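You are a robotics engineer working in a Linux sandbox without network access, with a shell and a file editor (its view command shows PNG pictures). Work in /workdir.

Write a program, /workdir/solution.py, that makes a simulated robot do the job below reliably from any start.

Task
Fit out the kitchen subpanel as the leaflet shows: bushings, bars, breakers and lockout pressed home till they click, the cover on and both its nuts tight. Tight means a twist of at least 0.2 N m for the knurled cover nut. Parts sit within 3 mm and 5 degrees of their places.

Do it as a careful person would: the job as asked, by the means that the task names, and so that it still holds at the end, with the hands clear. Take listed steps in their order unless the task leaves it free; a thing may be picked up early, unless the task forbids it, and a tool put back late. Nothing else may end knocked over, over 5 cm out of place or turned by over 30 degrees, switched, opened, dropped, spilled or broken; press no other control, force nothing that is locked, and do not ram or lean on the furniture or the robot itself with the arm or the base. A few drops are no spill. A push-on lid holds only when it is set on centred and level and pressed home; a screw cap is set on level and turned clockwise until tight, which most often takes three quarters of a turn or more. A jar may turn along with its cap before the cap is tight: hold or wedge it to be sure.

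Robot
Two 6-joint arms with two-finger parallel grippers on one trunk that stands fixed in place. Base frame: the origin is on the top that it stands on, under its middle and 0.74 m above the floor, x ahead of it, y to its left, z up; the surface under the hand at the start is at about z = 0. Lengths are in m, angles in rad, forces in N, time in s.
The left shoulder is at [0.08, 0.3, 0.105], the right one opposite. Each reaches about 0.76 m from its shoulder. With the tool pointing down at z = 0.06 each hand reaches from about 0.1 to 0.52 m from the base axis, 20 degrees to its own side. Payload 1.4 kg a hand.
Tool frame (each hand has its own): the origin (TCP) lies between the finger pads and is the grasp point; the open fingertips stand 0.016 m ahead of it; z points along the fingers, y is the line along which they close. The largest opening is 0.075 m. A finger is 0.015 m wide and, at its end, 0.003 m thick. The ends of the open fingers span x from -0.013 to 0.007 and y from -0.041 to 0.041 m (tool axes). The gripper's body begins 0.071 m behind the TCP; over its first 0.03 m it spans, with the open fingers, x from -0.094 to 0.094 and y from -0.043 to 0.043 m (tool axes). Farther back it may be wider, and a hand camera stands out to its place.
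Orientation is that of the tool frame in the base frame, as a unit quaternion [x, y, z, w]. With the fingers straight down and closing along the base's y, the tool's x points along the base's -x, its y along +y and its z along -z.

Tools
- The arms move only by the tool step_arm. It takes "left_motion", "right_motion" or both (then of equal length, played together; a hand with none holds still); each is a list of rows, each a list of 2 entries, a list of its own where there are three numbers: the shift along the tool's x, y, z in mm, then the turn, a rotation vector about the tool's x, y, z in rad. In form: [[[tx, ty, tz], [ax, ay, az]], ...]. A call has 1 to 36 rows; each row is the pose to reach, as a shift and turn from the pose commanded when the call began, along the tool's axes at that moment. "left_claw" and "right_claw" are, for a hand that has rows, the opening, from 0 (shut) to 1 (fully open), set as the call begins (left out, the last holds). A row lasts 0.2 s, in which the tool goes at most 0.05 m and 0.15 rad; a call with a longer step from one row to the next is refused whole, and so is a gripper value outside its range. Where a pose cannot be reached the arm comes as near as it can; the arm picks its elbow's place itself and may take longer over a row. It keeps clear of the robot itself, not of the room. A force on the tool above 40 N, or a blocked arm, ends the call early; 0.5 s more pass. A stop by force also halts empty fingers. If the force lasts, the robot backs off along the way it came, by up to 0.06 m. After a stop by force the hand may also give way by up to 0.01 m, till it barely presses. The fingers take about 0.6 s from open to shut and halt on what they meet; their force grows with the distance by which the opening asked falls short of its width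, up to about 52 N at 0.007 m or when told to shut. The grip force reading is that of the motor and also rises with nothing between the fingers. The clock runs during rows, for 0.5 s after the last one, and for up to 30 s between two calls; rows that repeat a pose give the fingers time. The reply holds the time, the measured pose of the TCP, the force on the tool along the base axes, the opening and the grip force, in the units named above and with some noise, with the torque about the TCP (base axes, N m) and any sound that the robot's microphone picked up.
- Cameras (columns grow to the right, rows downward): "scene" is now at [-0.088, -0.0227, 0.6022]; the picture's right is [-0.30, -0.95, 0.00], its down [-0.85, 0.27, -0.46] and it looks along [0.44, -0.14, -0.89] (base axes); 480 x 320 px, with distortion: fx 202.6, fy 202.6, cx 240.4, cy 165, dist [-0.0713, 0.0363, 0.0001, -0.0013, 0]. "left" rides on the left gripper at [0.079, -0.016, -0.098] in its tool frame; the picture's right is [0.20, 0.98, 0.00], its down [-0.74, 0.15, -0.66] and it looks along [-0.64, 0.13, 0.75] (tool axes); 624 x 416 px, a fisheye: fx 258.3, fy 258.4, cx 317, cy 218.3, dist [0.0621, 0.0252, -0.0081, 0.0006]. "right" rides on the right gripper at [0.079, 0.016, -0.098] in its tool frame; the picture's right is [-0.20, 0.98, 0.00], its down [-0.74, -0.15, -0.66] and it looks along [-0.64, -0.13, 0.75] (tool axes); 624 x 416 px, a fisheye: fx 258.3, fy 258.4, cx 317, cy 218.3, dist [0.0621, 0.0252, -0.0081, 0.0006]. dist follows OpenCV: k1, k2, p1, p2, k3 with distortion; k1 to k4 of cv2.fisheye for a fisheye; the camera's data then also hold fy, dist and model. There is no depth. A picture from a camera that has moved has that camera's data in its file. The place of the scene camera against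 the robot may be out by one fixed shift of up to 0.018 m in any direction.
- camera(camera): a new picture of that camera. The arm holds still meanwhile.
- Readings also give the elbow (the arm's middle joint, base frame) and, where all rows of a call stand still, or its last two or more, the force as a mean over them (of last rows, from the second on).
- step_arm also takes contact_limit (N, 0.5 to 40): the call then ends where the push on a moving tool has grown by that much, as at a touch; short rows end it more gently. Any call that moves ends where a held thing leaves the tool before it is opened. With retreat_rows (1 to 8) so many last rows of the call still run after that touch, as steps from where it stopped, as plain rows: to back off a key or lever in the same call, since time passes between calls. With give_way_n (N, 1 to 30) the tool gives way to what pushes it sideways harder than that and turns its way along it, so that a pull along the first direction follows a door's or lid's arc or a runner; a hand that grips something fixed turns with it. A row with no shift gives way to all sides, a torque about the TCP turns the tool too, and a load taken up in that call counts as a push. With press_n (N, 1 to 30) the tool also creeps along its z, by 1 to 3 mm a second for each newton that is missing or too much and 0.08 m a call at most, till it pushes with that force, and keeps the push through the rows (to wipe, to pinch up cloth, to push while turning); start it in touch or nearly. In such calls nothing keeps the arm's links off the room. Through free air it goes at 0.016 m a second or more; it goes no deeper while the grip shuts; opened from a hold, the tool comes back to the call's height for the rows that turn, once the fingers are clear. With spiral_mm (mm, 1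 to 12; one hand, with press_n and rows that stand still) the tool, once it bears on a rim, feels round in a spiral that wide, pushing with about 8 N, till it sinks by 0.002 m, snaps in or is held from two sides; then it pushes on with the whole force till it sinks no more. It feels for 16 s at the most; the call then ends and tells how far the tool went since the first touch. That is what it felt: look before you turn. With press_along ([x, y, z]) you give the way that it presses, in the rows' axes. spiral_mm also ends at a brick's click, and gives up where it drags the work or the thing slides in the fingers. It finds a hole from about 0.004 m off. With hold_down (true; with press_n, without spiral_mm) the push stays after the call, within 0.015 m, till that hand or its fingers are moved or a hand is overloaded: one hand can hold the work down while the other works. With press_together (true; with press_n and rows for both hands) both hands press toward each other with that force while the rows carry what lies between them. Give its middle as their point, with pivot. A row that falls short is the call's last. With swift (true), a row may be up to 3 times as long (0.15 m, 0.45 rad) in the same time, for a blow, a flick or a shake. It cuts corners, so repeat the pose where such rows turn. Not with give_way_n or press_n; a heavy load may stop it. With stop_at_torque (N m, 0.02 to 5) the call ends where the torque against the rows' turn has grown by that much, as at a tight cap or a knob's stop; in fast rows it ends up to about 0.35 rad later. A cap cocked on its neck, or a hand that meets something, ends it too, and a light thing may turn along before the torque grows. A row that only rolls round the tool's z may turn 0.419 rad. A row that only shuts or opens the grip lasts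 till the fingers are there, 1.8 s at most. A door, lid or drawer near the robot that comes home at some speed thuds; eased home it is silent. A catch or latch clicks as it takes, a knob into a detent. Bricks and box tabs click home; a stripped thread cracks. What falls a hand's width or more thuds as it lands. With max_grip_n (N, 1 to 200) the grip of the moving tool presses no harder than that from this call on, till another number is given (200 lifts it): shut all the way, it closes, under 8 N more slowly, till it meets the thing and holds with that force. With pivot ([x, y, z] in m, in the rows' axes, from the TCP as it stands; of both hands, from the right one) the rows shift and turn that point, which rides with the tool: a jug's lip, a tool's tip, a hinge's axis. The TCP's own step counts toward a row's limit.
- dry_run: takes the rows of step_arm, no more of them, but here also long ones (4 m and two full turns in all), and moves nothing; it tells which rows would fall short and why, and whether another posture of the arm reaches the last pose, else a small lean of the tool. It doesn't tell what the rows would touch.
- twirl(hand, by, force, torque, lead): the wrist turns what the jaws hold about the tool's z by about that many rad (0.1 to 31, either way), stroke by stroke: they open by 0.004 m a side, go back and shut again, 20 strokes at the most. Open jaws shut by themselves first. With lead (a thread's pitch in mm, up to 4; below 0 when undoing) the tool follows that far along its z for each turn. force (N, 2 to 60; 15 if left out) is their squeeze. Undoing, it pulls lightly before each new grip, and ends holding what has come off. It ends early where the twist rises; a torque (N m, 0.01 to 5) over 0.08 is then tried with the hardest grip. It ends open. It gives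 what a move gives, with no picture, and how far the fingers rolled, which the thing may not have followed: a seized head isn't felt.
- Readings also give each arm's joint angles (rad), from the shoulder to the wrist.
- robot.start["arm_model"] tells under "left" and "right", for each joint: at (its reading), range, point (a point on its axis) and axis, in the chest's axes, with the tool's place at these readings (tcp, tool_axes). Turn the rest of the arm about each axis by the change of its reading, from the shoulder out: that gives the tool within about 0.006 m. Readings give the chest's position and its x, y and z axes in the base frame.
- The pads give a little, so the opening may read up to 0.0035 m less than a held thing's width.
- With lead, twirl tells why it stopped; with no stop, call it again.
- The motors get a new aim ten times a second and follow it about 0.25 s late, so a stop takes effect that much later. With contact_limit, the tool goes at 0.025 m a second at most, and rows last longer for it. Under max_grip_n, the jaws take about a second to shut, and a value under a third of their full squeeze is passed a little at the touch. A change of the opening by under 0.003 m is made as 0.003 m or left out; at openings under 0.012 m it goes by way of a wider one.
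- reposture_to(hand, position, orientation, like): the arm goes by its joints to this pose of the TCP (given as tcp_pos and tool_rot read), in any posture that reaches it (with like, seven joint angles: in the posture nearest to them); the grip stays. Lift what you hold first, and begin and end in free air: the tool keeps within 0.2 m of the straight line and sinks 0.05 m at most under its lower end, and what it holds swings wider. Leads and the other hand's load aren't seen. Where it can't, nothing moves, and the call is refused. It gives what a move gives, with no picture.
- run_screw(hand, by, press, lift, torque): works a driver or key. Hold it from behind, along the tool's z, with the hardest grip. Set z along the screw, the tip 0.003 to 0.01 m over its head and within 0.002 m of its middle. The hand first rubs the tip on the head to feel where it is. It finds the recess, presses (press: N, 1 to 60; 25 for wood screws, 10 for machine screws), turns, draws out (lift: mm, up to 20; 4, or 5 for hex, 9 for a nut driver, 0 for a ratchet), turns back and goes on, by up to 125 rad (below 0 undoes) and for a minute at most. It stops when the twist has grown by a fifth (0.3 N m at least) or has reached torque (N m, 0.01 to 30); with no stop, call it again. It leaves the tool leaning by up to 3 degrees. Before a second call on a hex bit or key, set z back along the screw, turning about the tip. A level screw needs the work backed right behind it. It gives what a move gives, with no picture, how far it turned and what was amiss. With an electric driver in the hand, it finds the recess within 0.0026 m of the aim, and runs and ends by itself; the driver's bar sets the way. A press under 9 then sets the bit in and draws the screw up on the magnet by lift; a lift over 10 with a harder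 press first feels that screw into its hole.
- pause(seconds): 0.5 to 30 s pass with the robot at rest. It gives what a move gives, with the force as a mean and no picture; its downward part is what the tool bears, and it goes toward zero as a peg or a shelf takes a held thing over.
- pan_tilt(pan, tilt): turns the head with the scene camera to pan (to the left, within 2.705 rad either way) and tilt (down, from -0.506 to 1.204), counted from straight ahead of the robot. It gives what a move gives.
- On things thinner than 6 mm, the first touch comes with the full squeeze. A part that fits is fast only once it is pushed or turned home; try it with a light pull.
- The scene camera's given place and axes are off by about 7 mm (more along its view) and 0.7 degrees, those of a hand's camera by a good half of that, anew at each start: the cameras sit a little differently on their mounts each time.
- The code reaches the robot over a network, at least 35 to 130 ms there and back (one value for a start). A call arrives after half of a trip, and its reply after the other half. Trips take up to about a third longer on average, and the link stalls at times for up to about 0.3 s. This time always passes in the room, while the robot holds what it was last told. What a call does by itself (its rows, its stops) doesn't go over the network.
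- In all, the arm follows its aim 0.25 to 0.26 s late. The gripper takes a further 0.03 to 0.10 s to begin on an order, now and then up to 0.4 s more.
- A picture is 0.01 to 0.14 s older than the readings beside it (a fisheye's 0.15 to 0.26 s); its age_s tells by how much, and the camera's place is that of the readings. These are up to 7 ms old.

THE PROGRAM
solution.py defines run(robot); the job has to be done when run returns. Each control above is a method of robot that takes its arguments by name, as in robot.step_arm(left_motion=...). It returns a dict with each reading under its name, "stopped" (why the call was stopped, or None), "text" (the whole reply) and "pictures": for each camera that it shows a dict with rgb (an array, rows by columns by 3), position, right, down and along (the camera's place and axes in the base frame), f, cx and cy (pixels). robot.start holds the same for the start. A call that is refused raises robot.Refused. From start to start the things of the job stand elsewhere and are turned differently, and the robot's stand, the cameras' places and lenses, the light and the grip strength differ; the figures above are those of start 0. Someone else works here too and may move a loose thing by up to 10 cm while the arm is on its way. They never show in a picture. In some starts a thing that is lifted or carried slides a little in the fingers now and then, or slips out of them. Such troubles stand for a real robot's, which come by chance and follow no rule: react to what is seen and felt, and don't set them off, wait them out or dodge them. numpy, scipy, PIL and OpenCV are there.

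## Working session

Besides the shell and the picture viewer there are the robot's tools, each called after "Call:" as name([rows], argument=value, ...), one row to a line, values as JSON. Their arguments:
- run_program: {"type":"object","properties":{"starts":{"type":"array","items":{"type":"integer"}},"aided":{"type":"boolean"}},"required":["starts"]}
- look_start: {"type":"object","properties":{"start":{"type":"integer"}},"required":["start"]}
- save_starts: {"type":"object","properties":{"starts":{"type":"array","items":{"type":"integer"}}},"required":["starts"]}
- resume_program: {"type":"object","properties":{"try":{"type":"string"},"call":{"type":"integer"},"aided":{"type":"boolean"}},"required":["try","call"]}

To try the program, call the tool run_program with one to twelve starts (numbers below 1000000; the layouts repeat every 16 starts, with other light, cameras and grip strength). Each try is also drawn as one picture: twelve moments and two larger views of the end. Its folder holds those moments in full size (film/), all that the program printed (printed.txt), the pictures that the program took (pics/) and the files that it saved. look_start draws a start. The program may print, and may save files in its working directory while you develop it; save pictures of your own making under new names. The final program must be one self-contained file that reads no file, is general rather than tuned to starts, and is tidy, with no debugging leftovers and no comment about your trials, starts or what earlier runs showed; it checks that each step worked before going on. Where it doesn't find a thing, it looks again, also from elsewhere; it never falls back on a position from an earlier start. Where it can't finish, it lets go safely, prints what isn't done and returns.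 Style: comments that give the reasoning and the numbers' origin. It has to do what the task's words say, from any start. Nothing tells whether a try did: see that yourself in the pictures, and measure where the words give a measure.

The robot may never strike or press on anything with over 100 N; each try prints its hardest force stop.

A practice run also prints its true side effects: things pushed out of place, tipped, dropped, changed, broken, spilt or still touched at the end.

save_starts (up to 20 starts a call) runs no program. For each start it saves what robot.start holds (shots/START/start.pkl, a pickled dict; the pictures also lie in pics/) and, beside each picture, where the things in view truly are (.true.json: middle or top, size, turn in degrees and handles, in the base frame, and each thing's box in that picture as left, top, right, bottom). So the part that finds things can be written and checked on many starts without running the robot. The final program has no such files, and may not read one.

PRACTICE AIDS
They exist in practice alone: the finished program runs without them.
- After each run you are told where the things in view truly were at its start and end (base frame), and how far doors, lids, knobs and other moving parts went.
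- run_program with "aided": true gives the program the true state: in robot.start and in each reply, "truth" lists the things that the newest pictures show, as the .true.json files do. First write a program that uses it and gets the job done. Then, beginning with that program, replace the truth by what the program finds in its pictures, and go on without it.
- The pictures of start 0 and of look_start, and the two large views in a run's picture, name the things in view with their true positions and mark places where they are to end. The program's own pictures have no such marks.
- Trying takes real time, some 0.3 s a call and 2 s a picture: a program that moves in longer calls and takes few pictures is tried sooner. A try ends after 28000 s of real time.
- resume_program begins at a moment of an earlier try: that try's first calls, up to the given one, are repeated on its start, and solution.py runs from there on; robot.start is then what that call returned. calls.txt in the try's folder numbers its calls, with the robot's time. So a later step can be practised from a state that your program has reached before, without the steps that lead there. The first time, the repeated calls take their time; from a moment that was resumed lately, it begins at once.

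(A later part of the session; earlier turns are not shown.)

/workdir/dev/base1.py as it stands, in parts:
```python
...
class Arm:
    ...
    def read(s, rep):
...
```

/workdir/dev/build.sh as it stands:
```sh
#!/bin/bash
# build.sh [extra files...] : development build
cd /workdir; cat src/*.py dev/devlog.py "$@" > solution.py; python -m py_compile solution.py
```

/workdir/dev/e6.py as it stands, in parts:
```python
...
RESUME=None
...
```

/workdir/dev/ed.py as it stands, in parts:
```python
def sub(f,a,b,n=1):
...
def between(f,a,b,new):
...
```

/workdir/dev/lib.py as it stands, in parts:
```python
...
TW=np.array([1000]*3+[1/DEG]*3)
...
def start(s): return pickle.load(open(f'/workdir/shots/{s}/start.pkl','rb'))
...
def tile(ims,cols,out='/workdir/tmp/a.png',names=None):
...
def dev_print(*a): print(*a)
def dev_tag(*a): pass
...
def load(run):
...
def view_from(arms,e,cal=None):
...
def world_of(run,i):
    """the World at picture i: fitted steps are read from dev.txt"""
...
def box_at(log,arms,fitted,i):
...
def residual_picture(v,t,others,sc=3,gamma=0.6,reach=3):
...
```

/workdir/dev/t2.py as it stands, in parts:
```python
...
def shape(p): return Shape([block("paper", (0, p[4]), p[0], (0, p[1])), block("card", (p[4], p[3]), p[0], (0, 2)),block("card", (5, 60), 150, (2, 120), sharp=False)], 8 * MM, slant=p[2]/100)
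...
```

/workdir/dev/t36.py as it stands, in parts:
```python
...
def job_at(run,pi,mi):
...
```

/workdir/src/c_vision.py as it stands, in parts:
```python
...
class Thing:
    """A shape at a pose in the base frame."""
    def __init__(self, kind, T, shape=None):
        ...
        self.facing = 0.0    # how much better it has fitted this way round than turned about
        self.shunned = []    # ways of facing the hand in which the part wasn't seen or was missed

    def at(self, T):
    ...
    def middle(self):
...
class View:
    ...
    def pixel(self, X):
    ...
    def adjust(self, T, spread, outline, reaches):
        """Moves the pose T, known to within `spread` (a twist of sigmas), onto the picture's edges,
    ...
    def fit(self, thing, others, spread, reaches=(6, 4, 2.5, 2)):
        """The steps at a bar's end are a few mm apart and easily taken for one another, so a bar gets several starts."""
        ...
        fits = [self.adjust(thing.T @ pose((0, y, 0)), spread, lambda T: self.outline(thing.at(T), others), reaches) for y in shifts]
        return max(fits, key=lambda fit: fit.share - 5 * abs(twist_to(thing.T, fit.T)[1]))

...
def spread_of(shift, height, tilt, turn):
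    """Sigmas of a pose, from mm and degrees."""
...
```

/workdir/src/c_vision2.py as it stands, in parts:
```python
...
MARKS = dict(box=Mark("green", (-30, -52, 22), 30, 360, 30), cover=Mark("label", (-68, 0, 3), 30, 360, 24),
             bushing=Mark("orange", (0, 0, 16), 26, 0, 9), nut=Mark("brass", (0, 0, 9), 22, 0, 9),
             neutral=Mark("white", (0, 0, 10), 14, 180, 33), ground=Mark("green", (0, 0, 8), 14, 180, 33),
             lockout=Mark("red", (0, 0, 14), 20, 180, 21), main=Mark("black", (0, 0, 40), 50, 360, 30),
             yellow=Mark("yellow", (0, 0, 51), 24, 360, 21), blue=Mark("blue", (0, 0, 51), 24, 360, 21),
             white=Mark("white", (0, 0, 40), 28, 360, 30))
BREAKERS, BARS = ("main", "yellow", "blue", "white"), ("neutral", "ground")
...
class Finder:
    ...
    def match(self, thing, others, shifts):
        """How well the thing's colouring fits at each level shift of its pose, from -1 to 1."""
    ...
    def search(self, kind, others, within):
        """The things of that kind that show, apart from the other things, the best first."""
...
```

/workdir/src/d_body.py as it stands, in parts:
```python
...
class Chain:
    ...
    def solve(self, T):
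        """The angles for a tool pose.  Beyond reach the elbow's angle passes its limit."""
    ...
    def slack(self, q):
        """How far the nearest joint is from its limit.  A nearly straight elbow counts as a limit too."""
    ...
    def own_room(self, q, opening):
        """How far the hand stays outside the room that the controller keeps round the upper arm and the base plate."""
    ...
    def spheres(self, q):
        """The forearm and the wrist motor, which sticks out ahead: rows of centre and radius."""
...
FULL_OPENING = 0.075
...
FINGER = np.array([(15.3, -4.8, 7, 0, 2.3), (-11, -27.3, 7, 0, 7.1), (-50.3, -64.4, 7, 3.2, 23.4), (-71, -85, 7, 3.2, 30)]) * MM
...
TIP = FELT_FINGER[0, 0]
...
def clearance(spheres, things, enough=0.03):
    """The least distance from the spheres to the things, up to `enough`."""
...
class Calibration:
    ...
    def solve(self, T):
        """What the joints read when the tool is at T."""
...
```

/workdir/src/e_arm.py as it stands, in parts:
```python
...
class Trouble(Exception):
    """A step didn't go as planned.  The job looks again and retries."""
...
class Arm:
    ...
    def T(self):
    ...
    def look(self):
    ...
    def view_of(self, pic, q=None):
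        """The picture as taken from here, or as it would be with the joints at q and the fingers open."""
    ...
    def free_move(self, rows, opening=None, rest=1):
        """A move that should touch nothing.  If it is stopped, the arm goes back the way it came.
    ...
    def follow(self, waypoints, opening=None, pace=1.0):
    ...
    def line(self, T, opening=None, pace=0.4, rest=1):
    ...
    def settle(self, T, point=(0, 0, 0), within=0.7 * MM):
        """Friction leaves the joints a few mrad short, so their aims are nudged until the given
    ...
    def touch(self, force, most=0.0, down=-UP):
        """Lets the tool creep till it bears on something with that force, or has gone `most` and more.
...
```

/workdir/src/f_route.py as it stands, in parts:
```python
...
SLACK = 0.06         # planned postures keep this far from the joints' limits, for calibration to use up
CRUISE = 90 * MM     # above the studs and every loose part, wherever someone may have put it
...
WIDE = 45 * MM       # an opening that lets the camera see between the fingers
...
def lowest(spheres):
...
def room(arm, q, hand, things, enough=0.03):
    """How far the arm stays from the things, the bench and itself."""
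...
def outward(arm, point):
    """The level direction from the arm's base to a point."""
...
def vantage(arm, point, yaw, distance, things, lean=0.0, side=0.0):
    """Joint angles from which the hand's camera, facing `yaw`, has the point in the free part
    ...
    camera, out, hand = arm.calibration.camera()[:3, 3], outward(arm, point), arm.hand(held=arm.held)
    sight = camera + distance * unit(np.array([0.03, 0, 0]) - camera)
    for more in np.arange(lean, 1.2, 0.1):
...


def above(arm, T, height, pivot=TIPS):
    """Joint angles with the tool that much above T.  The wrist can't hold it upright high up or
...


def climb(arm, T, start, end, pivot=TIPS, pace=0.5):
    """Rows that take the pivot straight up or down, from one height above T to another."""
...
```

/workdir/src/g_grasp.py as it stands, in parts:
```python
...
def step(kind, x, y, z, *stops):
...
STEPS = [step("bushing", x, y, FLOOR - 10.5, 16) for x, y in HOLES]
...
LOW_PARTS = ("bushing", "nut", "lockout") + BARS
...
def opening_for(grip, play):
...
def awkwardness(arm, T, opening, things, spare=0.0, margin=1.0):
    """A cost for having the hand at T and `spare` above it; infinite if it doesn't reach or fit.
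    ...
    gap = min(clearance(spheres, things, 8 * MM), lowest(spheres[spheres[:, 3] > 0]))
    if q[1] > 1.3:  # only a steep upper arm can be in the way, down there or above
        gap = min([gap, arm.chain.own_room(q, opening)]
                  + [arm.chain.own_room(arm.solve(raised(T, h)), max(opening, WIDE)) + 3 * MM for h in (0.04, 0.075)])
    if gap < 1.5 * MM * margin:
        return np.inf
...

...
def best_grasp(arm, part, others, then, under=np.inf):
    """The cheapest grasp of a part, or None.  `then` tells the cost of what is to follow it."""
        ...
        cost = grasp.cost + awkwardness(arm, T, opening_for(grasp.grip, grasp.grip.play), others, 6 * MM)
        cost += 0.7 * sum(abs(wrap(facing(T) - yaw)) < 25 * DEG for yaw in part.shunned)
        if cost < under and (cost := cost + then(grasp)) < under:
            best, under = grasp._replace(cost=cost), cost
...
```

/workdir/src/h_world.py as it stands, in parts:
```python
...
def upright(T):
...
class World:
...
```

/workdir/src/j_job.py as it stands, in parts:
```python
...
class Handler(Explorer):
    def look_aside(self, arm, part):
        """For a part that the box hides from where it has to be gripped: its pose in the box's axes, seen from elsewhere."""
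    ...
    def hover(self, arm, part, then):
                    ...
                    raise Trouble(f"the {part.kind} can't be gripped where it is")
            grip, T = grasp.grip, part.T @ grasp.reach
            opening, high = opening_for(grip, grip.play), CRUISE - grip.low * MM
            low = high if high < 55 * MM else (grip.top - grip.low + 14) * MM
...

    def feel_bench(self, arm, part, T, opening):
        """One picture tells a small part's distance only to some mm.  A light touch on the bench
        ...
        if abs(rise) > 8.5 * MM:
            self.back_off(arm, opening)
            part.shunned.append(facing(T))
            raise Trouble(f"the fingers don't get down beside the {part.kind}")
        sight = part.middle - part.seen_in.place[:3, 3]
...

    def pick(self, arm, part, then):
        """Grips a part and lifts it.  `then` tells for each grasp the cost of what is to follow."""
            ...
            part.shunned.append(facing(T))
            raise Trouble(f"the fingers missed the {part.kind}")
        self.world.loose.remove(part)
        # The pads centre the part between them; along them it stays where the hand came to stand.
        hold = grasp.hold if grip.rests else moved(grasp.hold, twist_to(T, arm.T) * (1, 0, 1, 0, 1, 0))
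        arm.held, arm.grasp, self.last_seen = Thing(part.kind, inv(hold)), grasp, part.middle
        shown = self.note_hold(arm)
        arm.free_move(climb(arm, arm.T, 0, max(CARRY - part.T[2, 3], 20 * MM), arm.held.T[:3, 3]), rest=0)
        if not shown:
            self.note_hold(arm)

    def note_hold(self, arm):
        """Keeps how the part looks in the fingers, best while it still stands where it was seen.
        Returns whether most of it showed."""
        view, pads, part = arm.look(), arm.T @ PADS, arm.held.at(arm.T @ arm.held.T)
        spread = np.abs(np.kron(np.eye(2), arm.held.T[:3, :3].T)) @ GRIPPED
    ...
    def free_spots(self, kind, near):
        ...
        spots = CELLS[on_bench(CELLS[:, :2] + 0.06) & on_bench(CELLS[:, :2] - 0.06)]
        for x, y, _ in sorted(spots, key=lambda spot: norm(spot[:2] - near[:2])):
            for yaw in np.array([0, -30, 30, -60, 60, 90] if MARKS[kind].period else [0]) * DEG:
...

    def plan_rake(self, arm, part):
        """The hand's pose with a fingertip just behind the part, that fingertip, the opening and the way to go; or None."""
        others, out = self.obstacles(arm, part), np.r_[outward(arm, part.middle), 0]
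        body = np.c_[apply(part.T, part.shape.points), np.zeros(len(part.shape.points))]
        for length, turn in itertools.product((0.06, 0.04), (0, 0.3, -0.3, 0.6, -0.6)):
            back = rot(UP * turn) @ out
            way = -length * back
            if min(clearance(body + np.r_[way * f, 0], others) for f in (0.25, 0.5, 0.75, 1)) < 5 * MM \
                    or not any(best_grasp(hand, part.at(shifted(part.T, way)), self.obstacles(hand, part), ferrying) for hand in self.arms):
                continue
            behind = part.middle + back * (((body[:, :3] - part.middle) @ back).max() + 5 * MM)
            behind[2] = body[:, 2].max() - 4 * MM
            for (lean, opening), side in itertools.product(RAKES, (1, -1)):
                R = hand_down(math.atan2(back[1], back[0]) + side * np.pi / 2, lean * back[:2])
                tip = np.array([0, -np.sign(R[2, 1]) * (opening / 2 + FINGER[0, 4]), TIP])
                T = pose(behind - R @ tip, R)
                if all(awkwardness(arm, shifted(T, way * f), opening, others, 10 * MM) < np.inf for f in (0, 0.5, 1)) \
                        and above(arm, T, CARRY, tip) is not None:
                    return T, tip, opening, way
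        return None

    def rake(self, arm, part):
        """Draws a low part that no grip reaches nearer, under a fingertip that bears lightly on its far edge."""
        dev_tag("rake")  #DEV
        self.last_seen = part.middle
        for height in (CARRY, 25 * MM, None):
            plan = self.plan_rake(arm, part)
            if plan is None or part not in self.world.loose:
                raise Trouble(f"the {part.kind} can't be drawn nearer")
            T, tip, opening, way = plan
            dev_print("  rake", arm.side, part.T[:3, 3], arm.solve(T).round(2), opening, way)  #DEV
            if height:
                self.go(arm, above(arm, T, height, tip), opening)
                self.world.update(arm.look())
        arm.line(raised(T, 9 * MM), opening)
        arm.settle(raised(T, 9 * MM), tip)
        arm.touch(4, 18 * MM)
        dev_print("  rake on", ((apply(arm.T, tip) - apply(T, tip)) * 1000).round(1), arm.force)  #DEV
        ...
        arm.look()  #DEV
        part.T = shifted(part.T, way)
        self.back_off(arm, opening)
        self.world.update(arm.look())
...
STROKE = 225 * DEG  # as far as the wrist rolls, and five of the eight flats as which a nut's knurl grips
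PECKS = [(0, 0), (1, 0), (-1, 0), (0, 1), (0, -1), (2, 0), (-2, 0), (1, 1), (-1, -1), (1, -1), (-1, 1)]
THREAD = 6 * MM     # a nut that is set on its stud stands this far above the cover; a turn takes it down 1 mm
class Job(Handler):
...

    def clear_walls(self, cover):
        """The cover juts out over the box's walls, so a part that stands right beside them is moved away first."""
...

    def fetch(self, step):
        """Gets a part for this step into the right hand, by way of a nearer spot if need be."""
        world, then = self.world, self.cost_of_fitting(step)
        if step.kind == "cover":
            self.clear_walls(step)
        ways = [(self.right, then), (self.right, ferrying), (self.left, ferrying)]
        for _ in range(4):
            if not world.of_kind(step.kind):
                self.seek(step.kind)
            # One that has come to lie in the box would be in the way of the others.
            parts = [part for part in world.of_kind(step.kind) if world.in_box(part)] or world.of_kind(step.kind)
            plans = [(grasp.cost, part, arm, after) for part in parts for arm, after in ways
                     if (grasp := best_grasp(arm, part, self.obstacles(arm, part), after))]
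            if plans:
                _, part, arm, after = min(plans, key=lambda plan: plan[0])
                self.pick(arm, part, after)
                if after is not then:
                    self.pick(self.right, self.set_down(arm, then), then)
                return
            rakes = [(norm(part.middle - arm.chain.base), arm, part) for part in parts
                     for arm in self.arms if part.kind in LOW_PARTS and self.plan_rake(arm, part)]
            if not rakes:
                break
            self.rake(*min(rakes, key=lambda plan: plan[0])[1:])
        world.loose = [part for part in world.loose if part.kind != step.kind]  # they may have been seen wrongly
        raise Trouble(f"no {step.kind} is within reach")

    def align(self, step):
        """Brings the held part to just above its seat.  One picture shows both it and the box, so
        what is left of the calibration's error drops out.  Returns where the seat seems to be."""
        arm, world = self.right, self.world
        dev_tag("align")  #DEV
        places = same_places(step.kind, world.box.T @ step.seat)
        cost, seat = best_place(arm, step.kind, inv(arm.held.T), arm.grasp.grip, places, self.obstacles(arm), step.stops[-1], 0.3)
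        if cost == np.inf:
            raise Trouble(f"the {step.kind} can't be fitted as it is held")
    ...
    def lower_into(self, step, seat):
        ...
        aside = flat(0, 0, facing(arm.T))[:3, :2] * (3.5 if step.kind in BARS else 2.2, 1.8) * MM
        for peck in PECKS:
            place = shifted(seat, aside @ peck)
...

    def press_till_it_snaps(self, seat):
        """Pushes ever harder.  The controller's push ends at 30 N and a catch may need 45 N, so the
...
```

```bash
cd /workdir/dev && cat > t44.py <<'E'
from t36 import *
job,arm=job_at('017_start31',97,402); w=job.world
log,mov,st=load('017_start31')
for i in (96,97,98,100,119,133,147,161): print(i,[(k,T[:3,3].round(4).tolist(),round(yaw_of(T)/DEG,1)) for k,T in log[i]['things'] if k in('box','leaflet') or k=='nut' and T[0,3]<0.5 and T[1,3]<0])
part=min(w.of_kind('nut'),key=lambda p:p.T[0,3]); pic=st['pictures']['right']
for a in job.arms:
  for yaw in np.arange(0,360,20)*DEG:
    q=vantage(a,part.middle,yaw,0.2,job.obstacles(a))
    if q is not None: print(a.side,round(yaw/DEG),q.round(2),len(a.view_of(pic,q).outline(part,w.things(part))[0]))
E
python t44.py; python show.py ../runs/017_start31/log.pkl ../tmp/a.png 2 1 0,0,624,416 96 97 98 132
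```

```text
96 [('box', [0.3409, -0.2007, 0.0], np.float64(0.2)), ('leaflet', [0.5467, -0.2871, -0.0033], np.float64(12.2)), ('nut', [0.4516, -0.0948, -0.0008], np.float64(0.0))]
97 [('box', [0.3409, -0.2007, 0.0], np.float64(0.2)), ('leaflet', [0.5446, -0.2878, -0.0035], np.float64(11.0)), ('nut', [0.4516, -0.0948, -0.0008], np.float64(0.0))]
98 [('box', [0.3409, -0.2007, 0.0], np.float64(0.2)), ('leaflet', [0.5424, -0.288, -0.0004], np.float64(10.8)), ('nut', [0.4516, -0.0948, -0.0008], np.float64(0.0))]
100 [('box', [0.3409, -0.2007, 0.0], np.float64(0.2)), ('leaflet', [0.5411, -0.2882, 0.0011], np.float64(10.8)), ('nut', [0.4516, -0.0948, -0.0008], np.float64(0.0))]
119 [('box', [0.3409, -0.2007, 0.0], np.float64(0.2)), ('leaflet', [0.5411, -0.2882, 0.0011], np.float64(10.8)), ('nut', [0.4516, -0.0948, -0.0008], np.float64(0.0))]
133 [('box', [0.3409, -0.2007, 0.0], np.float64(0.2)), ('leaflet', [0.5372, -0.2924, 0.0009], np.float64(13.5))]
147 [('box', [0.3409, -0.2007, 0.0], np.float64(0.2)), ('leaflet', [0.5406, -0.2911, 0.0011], np.float64(11.8))]
161 [('box', [0.3409, -0.2007, 0.0], np.float64(0.2)), ('leaflet', [0.5378, -0.2924, 0.0009], np.float64(13.4))]
```

View /workdir/tmp/a.png

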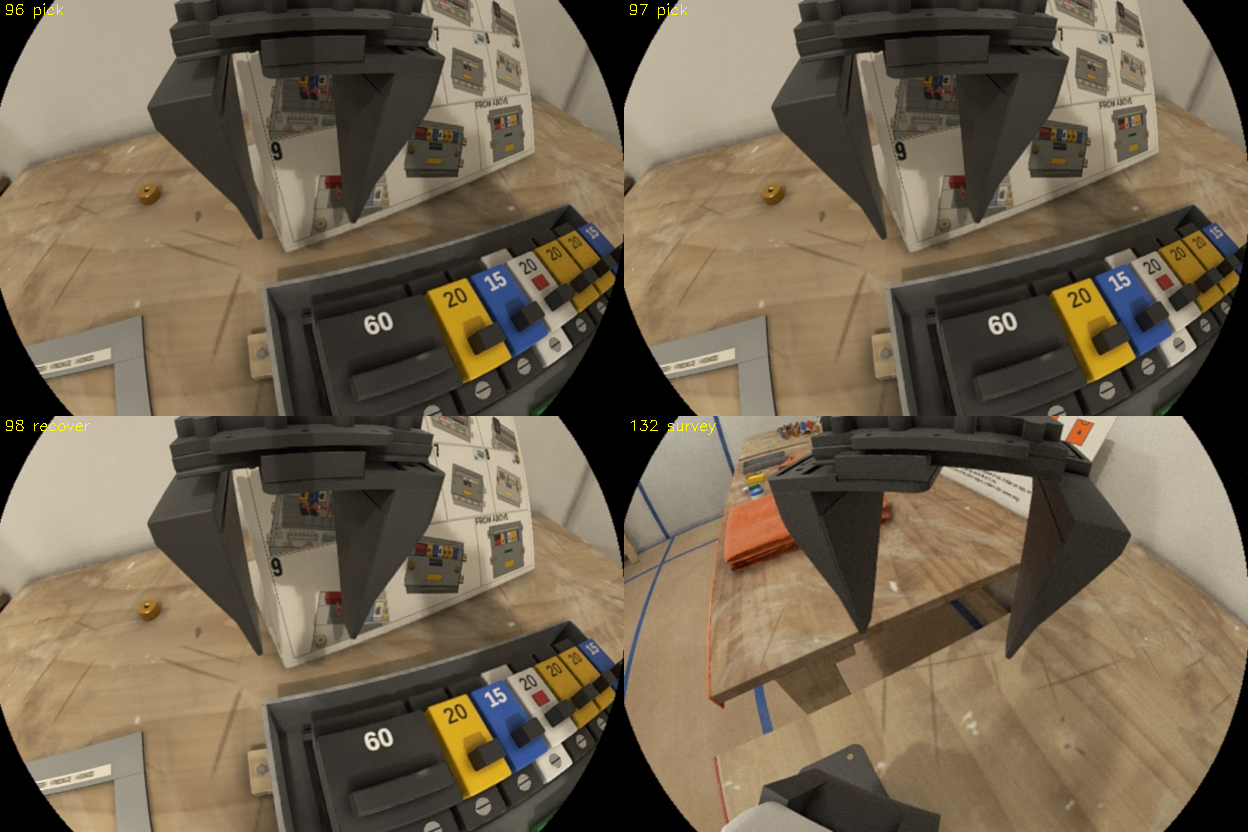

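```bash
cd /workdir/dev && cat > t45.py <<'E'
from lib import *
# run idx[:h] : overlay of the bar (loose as refitted, or held) 
run=sys.argv[1]; kind=sys.argv[2]; ims=[]
for a in sys.argv[3:]:
    i=int(a.split(':')[0]); log,arms,fitted=world_of(run,i); e=log[i]; v=view_from(arms,e); w=box_at(log,arms,fitted,i); n=log[i+1]
    if a.endswith('h'): t=Thing(kind,e['T']@n['held'][1])
    elif a.endswith('g'): t=Thing(kind,e['T']@e['held'][1])
    else: t=[Thing(k,T) for k,T in n['things'] if k==kind][0]
    out=[]
    for y in np.arange(-8,8.1,1):
        f=v.adjust(t.T@pose((0,y*MM,0)),spread_of(1,1,0.5,0.5),lambda T: v.outline(t.at(T),[w.box]),(2,2)); out.append(f"{twist_to(t.T,f.T)[1]*1000:.1f}:{f.share:.2f}")
    print(a,' '.join(out))
    im=residual_picture(v,t,[w.box],5); c=v.pixel(t.middle[None])[0]; c=(np.array([624,416])-c)*5
    x,y=int(np.clip(c[0]-250,0,624*5-500)),int(np.clip(c[1]-380,0,416*5-760)); ims.append(im[y:y+760,x:x+500])
tile(ims,len(ims),names=sys.argv[3:])
E
python t45.py 017_start30 ground 48 50:g 50:h
```

```text
48 -8.9:0.60 -7.1:0.51 -5.6:0.61 -5.5:0.62 -3.3:0.64 -1.9:0.74 -1.8:0.76 -0.1:0.76 -0.1:0.75 0.0:0.78 0.2:0.70 2.4:0.52 4.0:0.49 4.8:0.48 6.4:0.45 6.8:0.44 8.7:0.48
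50:g -7.9:0.43 -6.8:0.43 -6.7:0.41 -4.1:0.43 -3.9:0.46 -2.3:0.41 -2.2:0.40 -1.1:0.39 0.7:0.64 1.0:0.70 2.4:0.38 4.4:0.66 4.5:0.67 4.7:0.65 6.3:0.37 6.7:0.40 7.7:0.35
50:h -8.1:0.50 -6.5:0.47 -6.3:0.46 -5.4:0.40 -3.4:0.75 -3.4:0.69 -1.7:0.40 0.2:0.72 0.4:0.77 0.4:0.71 2.1:0.37 3.3:0.39 3.5:0.40 4.3:0.38 5.9:0.33 7.3:0.32 7.9:0.32
```

View /workdir/tmp/a.png

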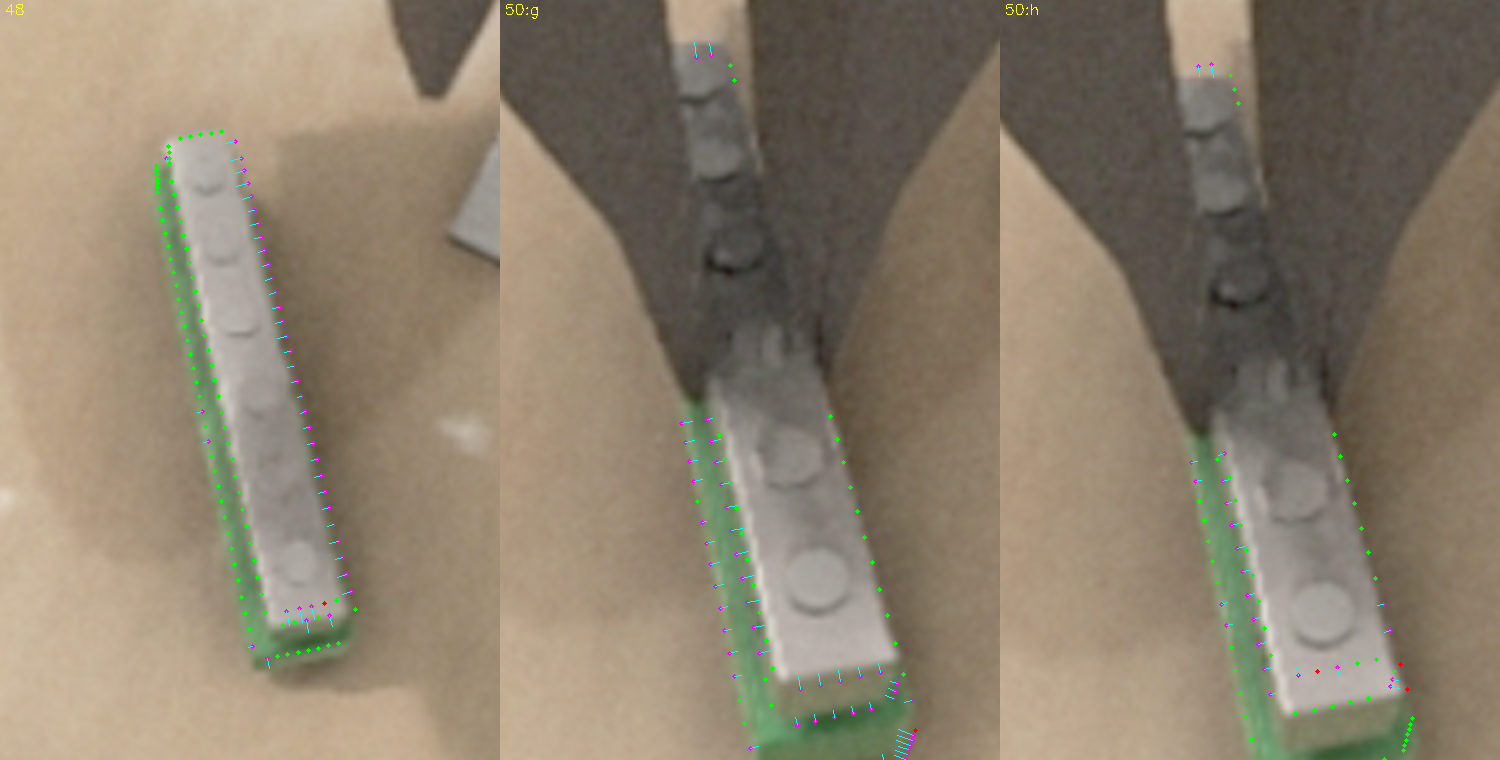

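```bash
cd /workdir && cat > dev/low.py <<'E'
import sys,glob,re,collections
D=collections.defaultdict(list)
for r in sys.argv[1:]:
  for d in sorted(glob.glob(f'/workdir/runs/{r}*')):
    L=open(d+'/dev.txt').read().split('\n'); kind=None
    for i,l in enumerate(L):
        if '=====' in l: kind=l.split('=====')[1].split()[1]; kind={'yellow':'brk','blue':'brk','white':'brk','neutral':'bar','ground':'bar'}.get(kind,kind)
        m=re.search(r'lowered \S+ \S+ \[([^\]]*)\]',l)
        if m:
            v=[float(x) for x in m.group(1).split()]; res='?'
            for n in L[i+1:]:
                if 'lowered' in n: res='P'; break
                if 'TROUBLE' in n or 'on top' in n: res='X'; break
                if 'DONE' in n: res=''; break
            D[kind].append(f"{v[2]:.1f}{res}"+(f"/{(v[3]**2+v[4]**2)**.5:.1f}" if (v[3]**2+v[4]**2)**.5>1.2 else ''))
for k,v in D.items(): print(k,' '.join(sorted(v,key=lambda s: float(re.match(r'-?[\d.]+',s).group()))))
E
python dev/low.py 017; python dev/sum.py 017_start30 1005 1045 | cut -c1-150;  python dev/sum.py 017_start30 1270 1300 | cut -c1-150; grep -c stroke runs/017_start30/dev.txt
```

```text
bushing 1.0 1.7 1.8 1.8 1.8 2.0 2.0 2.2
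bar 2.8 3.2 3.3 3.7 5.4X
main -0.6 -0.0
brk 0.2 0.2 0.5 0.5 0.7 0.8 0.8 0.9 1.0 1.2 1.5 1.6
cover -0.7 -0.5
nut 4.4 4.8 5.0 10.5P 10.9P
lockout 1.3
## 017_start30
[1008s p118 m505] bench -0.0 [-0.7 -2.3 0.6]
[1010s p118 m507] at grasp [-0.1 -0. 1. ] [ 2.6 6.7 -0.2]
[1012s p118 m508] gripped 24.4 25 [0.5 0.5 1.7] [-1.9 -3.1 0.4]
[1012s p119 m508] hold 0.71 57 [-0.4 -0.1 -0.4 0.1 -0.4 -0. ]
[1018s p120 m510] held 524 0.77 [-0.2 0.3 -0.2] 0.77 [-0.3 0.3 -0.5] 24.4
[1018s p120 m510] box 0.68 478 [ 0.4 -0.5 0.5 0.6 -0. 0.4]
[1018s p120 m510] align nut 16 [-0.2 -1.1 -3. 0.8 0.2 -0. ]
[1020s p120 m512] ckpt 632 aligned
[1024s p120 m514] lowered (0, 0) [ 0.6 0.6 10.9 -0.6 0.2 -0. ] [-0.1 -1.1 0.8]
[1034s p121 m523] lowered (1, 0) [ 0. -2.3 4.8 -0.6 0.2 -0. ] [-2.6 -3.5 -1.8]
[1038s p121 m524] stroke 0.0 -1.96 [0.5 1.2 4.2] [ 2.3 -0.7 3.3] [0.14, 0.01, 0.06] 23.2
## 017_start30
[1272s p130 m621] held 570 0.72 [-0.2 0.3 0.1] 0.72 [-0.2 0.2 0.1] 24.4
[1272s p130 m621] box 0.74 577 [-0.4 -1.8 -0.1 -0.4 -0.5 -0.1]
[1272s p130 m621] align nut 16 [-0.2 3.2 0.8 -0.4 0.5 0.5]
[1276s p131 m625] held 570 0.70 [-0.2 0.2 0.1] 0.70 [-0.1 0.2 0.1] 24.4
[1276s p131 m625] box 0.73 567 [-0.7 -2.3 -0.2 -0.4 -0.4 -0.2]
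[1276s p131 m625] align nut 16 [-0. 1. -0.5 0. -0. -0. ]
[1278s p131 m628] ckpt 759 aligned
[1282s p131 m630] lowered (0, 0) [ 0. -0.4 10.5 -0.2 -0.1 -0.1] [-3.1 0.5 -1.4]
[1291s p132 m637] lowered (1, 0) [-0.5 2. 4.4 0.1 0.4 -0.1] [1.7 3.6 2.2]
[1295s p132 m638] stroke 0.02 -1.95 [-0.3 -0.2 3.9] [ 3.1 -1.1 4.2] [-0.08, 0.1, 0.04] 24.4
24
```

```bash
cd /workdir/dev && python - <<'E'
from t36 import *
log,mov,st=load('017_start30'); job,arm=job_at('017_start30',62,238)
for i in range(236,242):
    m=mov[i]; print(i,m['q'].round(2),round(m['rep']['right_width'],3),round(arm.chain.own_room(m['q'],m['rep']['right_width'])*1000,1),round(arm.chain.own_room(arm.chain.solve(m['aim']),0.045)*1000,1),m['T'][:3,3],m['args'],m['extra'])
E
```

```text
236 [-0.69  2.03 -1.99 -0.07 -0.03  1.16] 0.023 48.2 35.7 [ 0.138 -0.42   0.113] {'right_motion': 8} ['stops so far: 2, the hardest at 44 N']
237 [-1.73  1.78 -2.04 -0.1   0.37 -0.87] 0.045 34.4 34.3 [ 0.135 -0.42   0.105] {'right_motion': 35, 'right_claw': 0.6} ['stops so far: 2, the hardest at 44 N']
238 [-1.76  1.71 -2.19  0.11  0.36 -0.85] 0.045 6.8 4.7 [ 0.133 -0.418  0.058] {'right_motion': 6} ["right hand out of reach, approached as far as the arm can: row 5 (row 5: the arm would meet the robot's body; short by 0.003 m and 0.0 rad)", 'stops so far: 2, the hardest at 44 N']
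239 [-1.75  1.71 -2.19  0.11  0.36 -0.85] 0.027 13.7 4.6 [ 0.133 -0.417  0.058] {'right_motion': 2, 'right_claw': 0.35200000000000004} ["right hand out of reach, approached as far as the arm can: row 1 (row 1: the arm would meet the robot's body; short by 0.008 m and 0.0 rad)", 'stops so far: 2, the hardest at 44 N']
240 [-1.75  1.71 -2.19  0.11  0.36 -0.85] 0.027 13.8 6.8 [ 0.133 -0.418  0.058] {'right_motion': 1} ['stops so far: 2, the hardest at 44 N']
241 [-1.76  1.71 -2.19  0.11  0.37 -0.85] 0.031 12.2 6.8 [ 0.133 -0.418  0.058] {'right_motion': 5, 'right_claw': 0.408} ['stops so far: 2, the hardest at 44 N']
```

```bash
cd /workdir/dev && python - <<'E'
from ed import *
sub('c_vision.py','''        return max(fits, key=lambda fit: fit.share - 5 * abs(twist_to(thing.T, fit.T)[1]))''',
'''        return max(fits, key=lambda fit: fit.share - 0.025 * (twist_to(thing.T, fit.T)[1] / spread[1]) ** 2)''')
sub('c_vision.py','''        self.shunned = []    # ways of facing the hand in which the part wasn't seen or was missed
''','''        self.shunned = []    # poses of the hand from which it wasn't seen or wasn't got
        self.by_box = None   # its pose in the box's axes, if it can only be seen from elsewhere
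''')
sub('g_grasp.py','''        cost += 0.7 * sum(abs(wrap(facing(T) - yaw)) < 25 * DEG for yaw in part.shunned)
''','''        cost += sum(max(0, 0.8 - norm(twist_to(T, tried)[3:]) * 1.3) for tried in part.shunned)
''')
sub('g_grasp.py','''    if q[1] > 1.3:  # only a steep upper arm can be in the way, down there or above
        gap = min([gap, arm.chain.own_room(q, opening)]
                  + [arm.chain.own_room(arm.solve(raised(T, h)), max(opening, WIDE)) + 3 * MM for h in (0.04, 0.075)])
''','''    if q[1] > 1.3:  # the arm itself is in the way only with a steep upper arm; that room is less sure, and harmless to meet
        own = min(arm.chain.own_room(arm.solve(raised(T, h)), max(opening, WIDE)) for h in (0, 0.04, 0.075))
        gap = min(gap, 2.2 * MM + 0.35 * own)
''')
between('f_route.py','''    sight = camera + distance''','''def above''','''    for more, farther in itertools.product(np.arange(lean, 1.2, 0.1), (0, 0.025, 0.05)):
        sight = camera + (distance + farther) * unit(np.array([0.03, 0, 0]) - camera)
        R = hand_down(yaw, more * out + side * out[::-1] * (-1, 1))
        q = arm.solve(pose(point - R @ sight, R))
        if arm.chain.slack(q) > SLACK and lowest(arm.spheres(q, hand)) > CRUISE - 0.008 \\
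                and room(arm, q, hand, things) > 0.025:
            return q
    return None


''')
between('j_job.py','    def look_aside(self','    def feel_bench','''    def look_aside(self, part):
        """Looks at a part in a tight spot from wherever it shows best, and keeps its pose against the box."""
        world, others = self.world, self.world.things(part)
        stations = [(arm, q) for arm in self.arms for yaw in np.arange(0, 360, 20) * DEG
                    if (q := vantage(arm, part.middle, yaw, 0.2, self.obstacles(arm))) is not None]
        if not stations:
            return
        arm, q = max(stations, key=lambda s: (1 + 0.3 * (s[0] is self.out))
                     * len(s[0].view_of(self.robot.start["pictures"][s[0].side], s[1]).outline(part, others)[0]))
        self.go(arm, q, FULL_OPENING)
        view = arm.look()
        world.update(view)
        box = world.see_box(arm, view) if part.seen_in is view else None
        if box is not None:
            T, sight = inv(box) @ part.T, (part.middle - view.place[:3, 3]) @ box[:3, :3]
            part.by_box = T if world.in_box(part) else shifted(T, -sight * T[2, 3] / sight[2])  # both stand on the bench
            part.T = upright(world.box.T @ part.by_box)
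            dev_print("  aside", T[:3, 3], part.by_box[:3, 3])  #DEV

    def locate(self, arm, part):
        """Looks, and tells whether the part's pose is now known in this view: by itself, or by way of the box."""
        view, yaw = arm.look(), yaw_of(part.T)
        self.world.update(view)
        if part not in self.world.loose:
            raise Trouble(f"the {part.kind} isn't where it was")
        if part.seen_in is not view:
            box = None if part.by_box is None else self.world.see_box(arm, view)
            if box is None:
                dev_print("  UNSEEN", part.kind)  #DEV
                return False
            part.T = upright(box @ part.by_box)
        if not MARKS[part.kind].period:
            part.T = flat(*part.T[:2, 3], yaw, part.T[2, 3])
        return True

    def hover(self, arm, part, then):
        """Chooses a grasp and looks from high above it and again from close by, since the part may
        have been moved.  Returns the grasp, and how far above it the hand is."""
        grasp, unseen = None, 0
        for _ in range(8):
            before = part.T
            if grasp is None:
                grasp, height = best_grasp(arm, part, self.obstacles(arm, part), then), None
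                if grasp is None:
                    raise Trouble(f"the {part.kind} can't be gripped where it is")
            grip, T = grasp.grip, part.T @ grasp.reach
            opening, high = opening_for(grip, grip.play), CRUISE - grip.low * MM
            low = high if high < 55 * MM else (grip.top - grip.low + 14) * MM
            if height is None:
                self.go(arm, above(arm, T, high), max(opening, WIDE))
                height = high
            else:
                arm.free_move(climb(arm, T, height, low))
                height = low
            if not self.locate(arm, part):
                part.shunned.append(T)
                grasp, unseen = None, unseen + 1
                if unseen == 2:
                    self.look_aside(part)
                continue
            shift = twist_to(before, part.T)
            dev_print("  pick", arm.side, part.kind, round(height / MM), (shift * TW).round(1), "z", round(part.T[2, 3] / MM, 1), "cost", round(grasp.cost, 2), "lean", round(np.arccos(-grasp.hold[2, 2]), 2), round(norm(twist_to(grasp.hold, grasp.reach)[3:]), 2), "play", grip.play, grip.x)  #DEV
            if norm(shift[:3]) > 15 * MM or abs(shift[5]) > 10 * DEG \\
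                    or awkwardness(arm, part.T @ grasp.reach, opening, self.obstacles(arm, part), margin=0.3) == np.inf:
                grasp = None
            elif height == low:
                return grasp, height
        self.world.loose = [other for other in self.world.loose if other is not part]
        raise Trouble(f"the {part.kind} can't be made out")

''')
sub('j_job.py','''            self.back_off(arm, opening)
            part.shunned.append(facing(T))
            raise''','''            self.back_off(arm, opening)
            raise''',2)
between('j_job.py','    def pick(self','''        grip, T = grasp.grip, part.T @ grasp.reach
        opening, start''','''    def grip_part(self, arm, part, grasp, height):
        """From that height above the grasp, goes down and shuts the fingers.  Returns the pose aimed at."""
''')
sub('j_job.py','''            raise Trouble(f"the fingers missed the {part.kind}")
''','''            raise Trouble(f"the fingers missed the {part.kind}")
        return T

    def pick(self, arm, part, then):
        """Grips a part and lifts it.  `then` tells for each grasp the cost of what is to follow."""
        dev_tag("pick")  #DEV
        self.last_seen = part.middle
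        try:
            grasp, height = self.hover(arm, part, then)
            T = self.grip_part(arm, part, grasp, height)
        except Trouble:
            part.shunned.append(arm.T)
            raise
''')
sub('j_job.py','hold = grasp.hold if grip.rests else','hold = grasp.hold if grasp.grip.rests else')
sub('j_job.py','''        for x, y, _ in sorted(spots,''','''        spots = [spot for spot in spots if min(norm(spot - arm.chain.base) for arm in self.arms) > 0.18]
        for x, y, _ in sorted(spots,''')
between('j_job.py','    def plan_rake(self','''        arm.line(raised(T, 9 * MM), opening)''','''    def plan_rake(self, arm, part):
        """The hand's pose with a fingertip just behind the part, that fingertip, the opening and the way to go; or None."""
        others, out = self.obstacles(arm, part), np.r_[outward(arm, part.middle), 0]
        body = np.c_[apply(part.T, part.shape.points), np.zeros(len(part.shape.points))]
        needed = min(5 * MM, clearance(body, others) - 0.3 * MM)
        for turn, length in itertools.product(sorted(np.arange(-165, 181, 15) * DEG, key=abs), (0.06, 0.04)):
            back = rot(UP * turn) @ out
            way = -length * back
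            if min(clearance(body + np.r_[way * f, 0], others) for f in (0.1, 0.25, 0.5, 0.75, 1)) < needed:
                continue
            behind = part.middle + back * (((body[:, :3] - part.middle) @ back).max() + 5 * MM)
            behind[2] = body[:, 2].max() - 4 * MM
            for x, (lean, opening), side in itertools.product((0, 4 * MM), RAKES, (1, -1)):
                R = hand_down(math.atan2(back[1], back[0]) + side * np.pi / 2, lean * back[:2])
                tip = np.array([x, -np.sign(R[2, 1]) * (opening / 2 + FINGER[0, 4]), TIP])
                T = pose(behind - R @ tip, R)
                if all(awkwardness(arm, shifted(T, way * f), opening, others, 10 * MM) < np.inf for f in (0, 0.5, 1)) \\
                        and above(arm, T, CARRY, tip) is not None:
                    if any(best_grasp(hand, part.at(shifted(part.T, way)), self.obstacles(hand, part), ferrying) for hand in self.arms):
                        return T, tip, opening, way
                    break
        return None

    def rake(self, arm, part):
        """Draws a low part that no grip gets at to where one does, under a fingertip that bears lightly on its far edge."""
        dev_tag("rake")  #DEV
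        self.last_seen = part.middle
        for height in (CARRY, 25 * MM, None):
            plan = self.plan_rake(arm, part)
            if plan is None:
                raise Trouble(f"the {part.kind} can't be drawn out")
            T, tip, opening, way = plan
            dev_print("  rake", arm.side, part.T[:3, 3], arm.solve(T).round(2), tip, opening, way)  #DEV
            if height:
                self.go(arm, above(arm, T, height, tip), opening)
                self.locate(arm, part)
''')
sub('j_job.py','''        part.T = shifted(part.T, way)
''','''        part.T, part.by_box, part.shunned = shifted(part.T, way), None, []
''')
between('j_job.py','    def clear_walls(self','    def align','''    def fetch(self, step):
        """Gets a part for this step into the right hand, by way of a nearer spot if need be."""
        world, then = self.world, self.cost_of_fitting(step)
        ways = [(self.right, then), (self.right, ferrying), (self.left, ferrying)]
        looked = False
        for _ in range(5):
            if not world.of_kind(step.kind):
                self.seek(step.kind)
            # One that has come to lie in the box would be in the way of the others.
            parts = [part for part in world.of_kind(step.kind) if world.in_box(part)] or world.of_kind(step.kind)
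            if not parts:
                raise Trouble(f"no {step.kind} is to be seen")
            plans = [(grasp.cost, part, arm, after) for part in parts for arm, after in ways
                     if (grasp := best_grasp(arm, part, self.obstacles(arm, part), after))]
            if plans:
                _, part, arm, after = min(plans, key=lambda plan: plan[0])
                self.pick(arm, part, after)
                if after is not then:
                    self.pick(self.right, self.set_down(arm, then), then)
                return
            self.last_seen = parts[0].middle
            if not looked:  # a few mm may make the difference
                for part in parts:
                    self.look_aside(part)
                looked = True
                continue
            rakes = [(norm(part.middle - arm.chain.base), arm, part) for part in parts
                     for arm in self.arms if part.kind in LOW_PARTS and self.plan_rake(arm, part)]
            if not rakes:
                break
            self.rake(*min(rakes, key=lambda plan: plan[0])[1:])
        world.loose = [part for part in world.loose if part.kind != step.kind]  # they may have been seen wrongly
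        raise Trouble(f"no {step.kind} is within reach")

''')
between('j_job.py','''        for peck in PECKS:''','    def press_till','''        place = seat
        for peck in PECKS[1:]:
            arm.touch(10 if step.kind in BARS else 5, stop + 4 * MM, down)
            if step.kind in BARS:  # with one end on the rim it tips between the pads
                self.see_held(arm, arm.look())
            off = twist_to(seat, arm.T @ arm.held.T)
            dev_print("  lowered", "(0, 0)" if place is seat else tuple(((place - seat)[:2, 3] / MM).round(1).tolist()), (off * TW).round(1), arm.force)  #DEV
            tipped = norm(off[3:5]) > 2.2 * DEG
            if arm.snapped or off[2] < (THREAD + 2.5 * MM if step.kind == "nut" else 5 * MM) and not tipped:
                return place
            arm.look()  #DEV
            if step.kind in BARS and tipped:
                place = place @ pose((0, -np.sign(off[3]) * 2.5 * MM, 0))  # toward its low end
            else:
                place = shifted(seat, aside @ peck)
            arm.line(raised(arm.T, stop - off[2]), rest=0)
            T = raised(place @ inv(arm.held.T), stop)
            arm.line(T, rest=0)
            arm.settle(T, arm.held.T[:3, 3], 0.5 * MM)
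        raise Trouble(f"the {step.kind} doesn't go in")

''')
sub('j_job.py','for peck in PECKS[1:]','for peck in PECKS')
sub('j_job.py','PECKS = [(0, 0), (1, 0), (-1, 0), (0, 1), (0, -1), (2, 0), (-2, 0), (1, 1), (-1, -1), (1, -1), (-1, 1)]','PECKS = [(1, 0), (-1, 0), (0, 1), (0, -1), (2, 0), (-2, 0), (1, 1), (-1, -1), (1, -1), (-1, 1), (0, 0)]')
E
python t9.py 15 1 14 3 4 12; cat > t46.py <<'E'
from t36 import *
job,arm=job_at('017_start31',119,549); w=job.world; w.add_to_box(STEPS[14]); w.loose=[p for p in w.loose if p.kind=='nut']
part=w.loose[0]; base=part.T
for dx in (0,0.002,0.004):
  part.T=shifted(base,(dx,0,0))
  for a in job.arms:
    t0=time.time(); r=job.plan_rake(a,part); print(dx,a.side,r and (a.solve(r[0]).round(2),r[1:],awkwardness(a,r[0],r[2],job.obstacles(a,part))),round(time.time()-t0))
print([(a.side,round(y/DEG),len(a.view_of(job.robot.start['pictures'][a.side],q).outline(part,w.things(part))[0])) for a in job.arms for y in np.arange(0,360,20)*DEG if (q:=vantage(a,part.middle,y,0.2,job.obstacles(a))) is not None])
E
python t46.py
```

```text
15 bus bus bus bus:.1/.0 neu:.5/.0 gro:L mai yel blu whi:.4/.0 yel yel:.1/.0 blu cov:.3/.0 nut:L:.6/.0 [nut [ 0.443 -0.093] r=0.435 rake [('left', 0.0, np.float64(0.6), array([0.001, 0.06 ]))] 1s] 36
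1 bus bus bus bus:.3/.0 neu:.5/.2 gro:L:.2/.0 mai yel blu whi:.2/.0 yel yel blu cov:.3/.0 nut:L:.4/.0 nut:L:.6/.0 28
14 bus bus bus bus:.1/.0 neu:.6/.0 gro:L mai yel blu whi:.2/.0 yel yel blu cov:.4/.0 nut:L:.2/.0 nut:L:.8/.0 26
3 bus bus bus bus:.1/.0 neu:.1/.0 gro:L mai yel blu whi:.2/.0 yel yel:.1/.0 blu cov:.2/.0 nut:L:.4/.0 [nut [0.649 0.005] r=0.659 rake [('left', 0.0, np.float64(0.7), array([-0.054,  0.027]))] 0s] 24
4 bus bus bus bus1:.3/.0 neu:.4/.2 gro:L:.0/.1 mai yel blu whi:.1/.0 yel yel blu cov:.4/.0 nut:L:.6/.0 [nut [0.675 0.028] r=0.673 rake [('right', 0.075, np.float64(1.1), array([-0.053, -0.028])), ('left', 0.0, np.float64(0.8), array([-0.055,  0.024]))] 0s] 35
12 bus bus bus bus:.1/.0 neu:.3/.0 gro:L mai yel blu whi:.5/.0 yel yel blu cov:.2/.0 nut [nut [0.677 0.02 ] r=0.678 rake [('right', 0.075, np.float64(1.1), array([-0.06 ,  0.003])), ('left', 0.0, np.float64(0.8), array([-0.055,  0.025]))] 0s] 23
0 right None 2
0 left (array([-0.55,  0.69, -1.07,  1.17, -0.87,  0.93]), (array([0.   , 0.04 , 0.018]), 0.075, array([ 0.  ,  0.06, -0.  ])), np.float64(0.7380903823222716)) 2
0.002 right None 0
0.002 left (array([-0.55,  0.68, -1.06,  1.17, -0.87,  0.93]), (array([0.   , 0.04 , 0.018]), 0.075, array([ 0.  ,  0.06, -0.  ])), np.float64(0.6110094734724898)) 1
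0.004 right None 0
0.004 left (array([-0.55,  0.65, -0.96,  1.  , -0.8 ,  0.85]), (array([0.   , 0.027, 0.018]), 0.05, array([-0.  ,  0.06, -0.  ])), np.float64(0.8312649000077957)) 1
[('right', 0, 0), ('right', 20, 0), ('right', 40, 0), ('right', 60, 0), ('right', 80, 0), ('right', 100, 41), ('right', 120, 80), ('right', 140, 79), ('right', 280, 78), ('right', 300, 39), ('right', 320, 0), ('right', 340, 0), ('left', 20, 0), ('left', 220, 80), ('left', 240, 78), ('left', 260, 56), ('left', 280, 24)]
```

```bash
cd /workdir && cat > dev/res.sh <<'E'
#!/bin/bash
# res.sh [run call] : development build, resuming from a checkpoint if given
cd /workdir; if [ -n "$1" ]; then sed "s/^RESUME=None/RESUME=('$1',$2)/" dev/e6.py > tmp/e6r.py; else cp dev/e6.py tmp/e6r.py; fi; dev/build.sh tmp/e6r.py
E
chmod +x dev/res.sh; dev/res.sh 017_start31 670; sed -n 669,672p runs/017_start31/calls.txt | cut -c1-100
```

```text
669 1103.4 s step_arm
670 1103.5 s camera
671 1108.1 s camera
672 1109.7 s step_arm
```

Call:
resume_program(try="017_start31", call=670)

```text
start 31: the program ran to its end; ended at 1536 s after 203 calls; force stops 0; side effects: none; picture: runs/018_start31/film.png
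truly, at the start (base frame, m): subpanel cover middle [0.318, 0.161, 0.015], turned -78.0 degrees; cable bushing middle [0.143, -0.36, 0.011], turned -103.0 degrees; cable bushing middle [0.153, -0.461, 0.011], turned -69.0 degrees; cable bushing middle [0.233, -0.448, 0.011], turned -88.0 degrees; cable bushing middle [0.223, -0.611, 0.011], turned -104.0 degrees; white neutral bar middle [0.525, 0.014, 0.011], turned -116.0 degrees; green ground bar middle [0.475, 0.071, 0.011], turned -92.0 degrees; wide main breaker middle [0.428, -0.409, 0.034], turned -70.0 degrees; yellow topped breaker middle [0.334, -0.532, 0.034], turned -82.0 degrees; blue topped breaker middle [0.311, -0.395, 0.034], turned -99.0 degrees; white topped breaker middle [0.502, -0.579, 0.034], turned -94.0 degrees; yellow topped breaker middle [0.452, -0.532, 0.034], turned -89.0 degrees; yellow topped breaker middle [0.338, -0.636, 0.034], turned -72.0 degrees; blue topped breaker middle [0.323, -0.478, 0.034], turned -91.0 degrees; knurled cover nut middle [0.443, -0.093, 0.007], turned -86.0 degrees; knurled cover nut middle [0.602, 0.071, 0.007], turned -116.0 degrees
truly, at the end (base frame, m): subpanel cover middle [0.33, -0.201, 0.077], turned -90.0 degrees; wide main breaker middle [0.375, -0.116, 0.054], turned -90.0 degrees; yellow topped breaker middle [0.375, -0.158, 0.054], turned -90.0 degrees; blue topped breaker middle [0.375, -0.186, 0.054], turned -89.0 degrees; white topped breaker middle [0.375, -0.214, 0.054], turned -90.0 degrees; yellow topped breaker middle [0.375, -0.242, 0.054], turned -90.0 degrees; yellow topped breaker middle [0.375, -0.27, 0.054], turned -90.0 degrees; blue topped breaker middle [0.375, -0.298, 0.054], turned -90.0 degrees; knurled cover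 nut middle [0.3, -0.319, 0.072], turned 173.0 degrees; knurled cover nut middle [0.3, -0.081, 0.072], turned -175.0 degrees; handle lockout middle [0.365, -0.116, 0.086], turned 90.0 degrees
```

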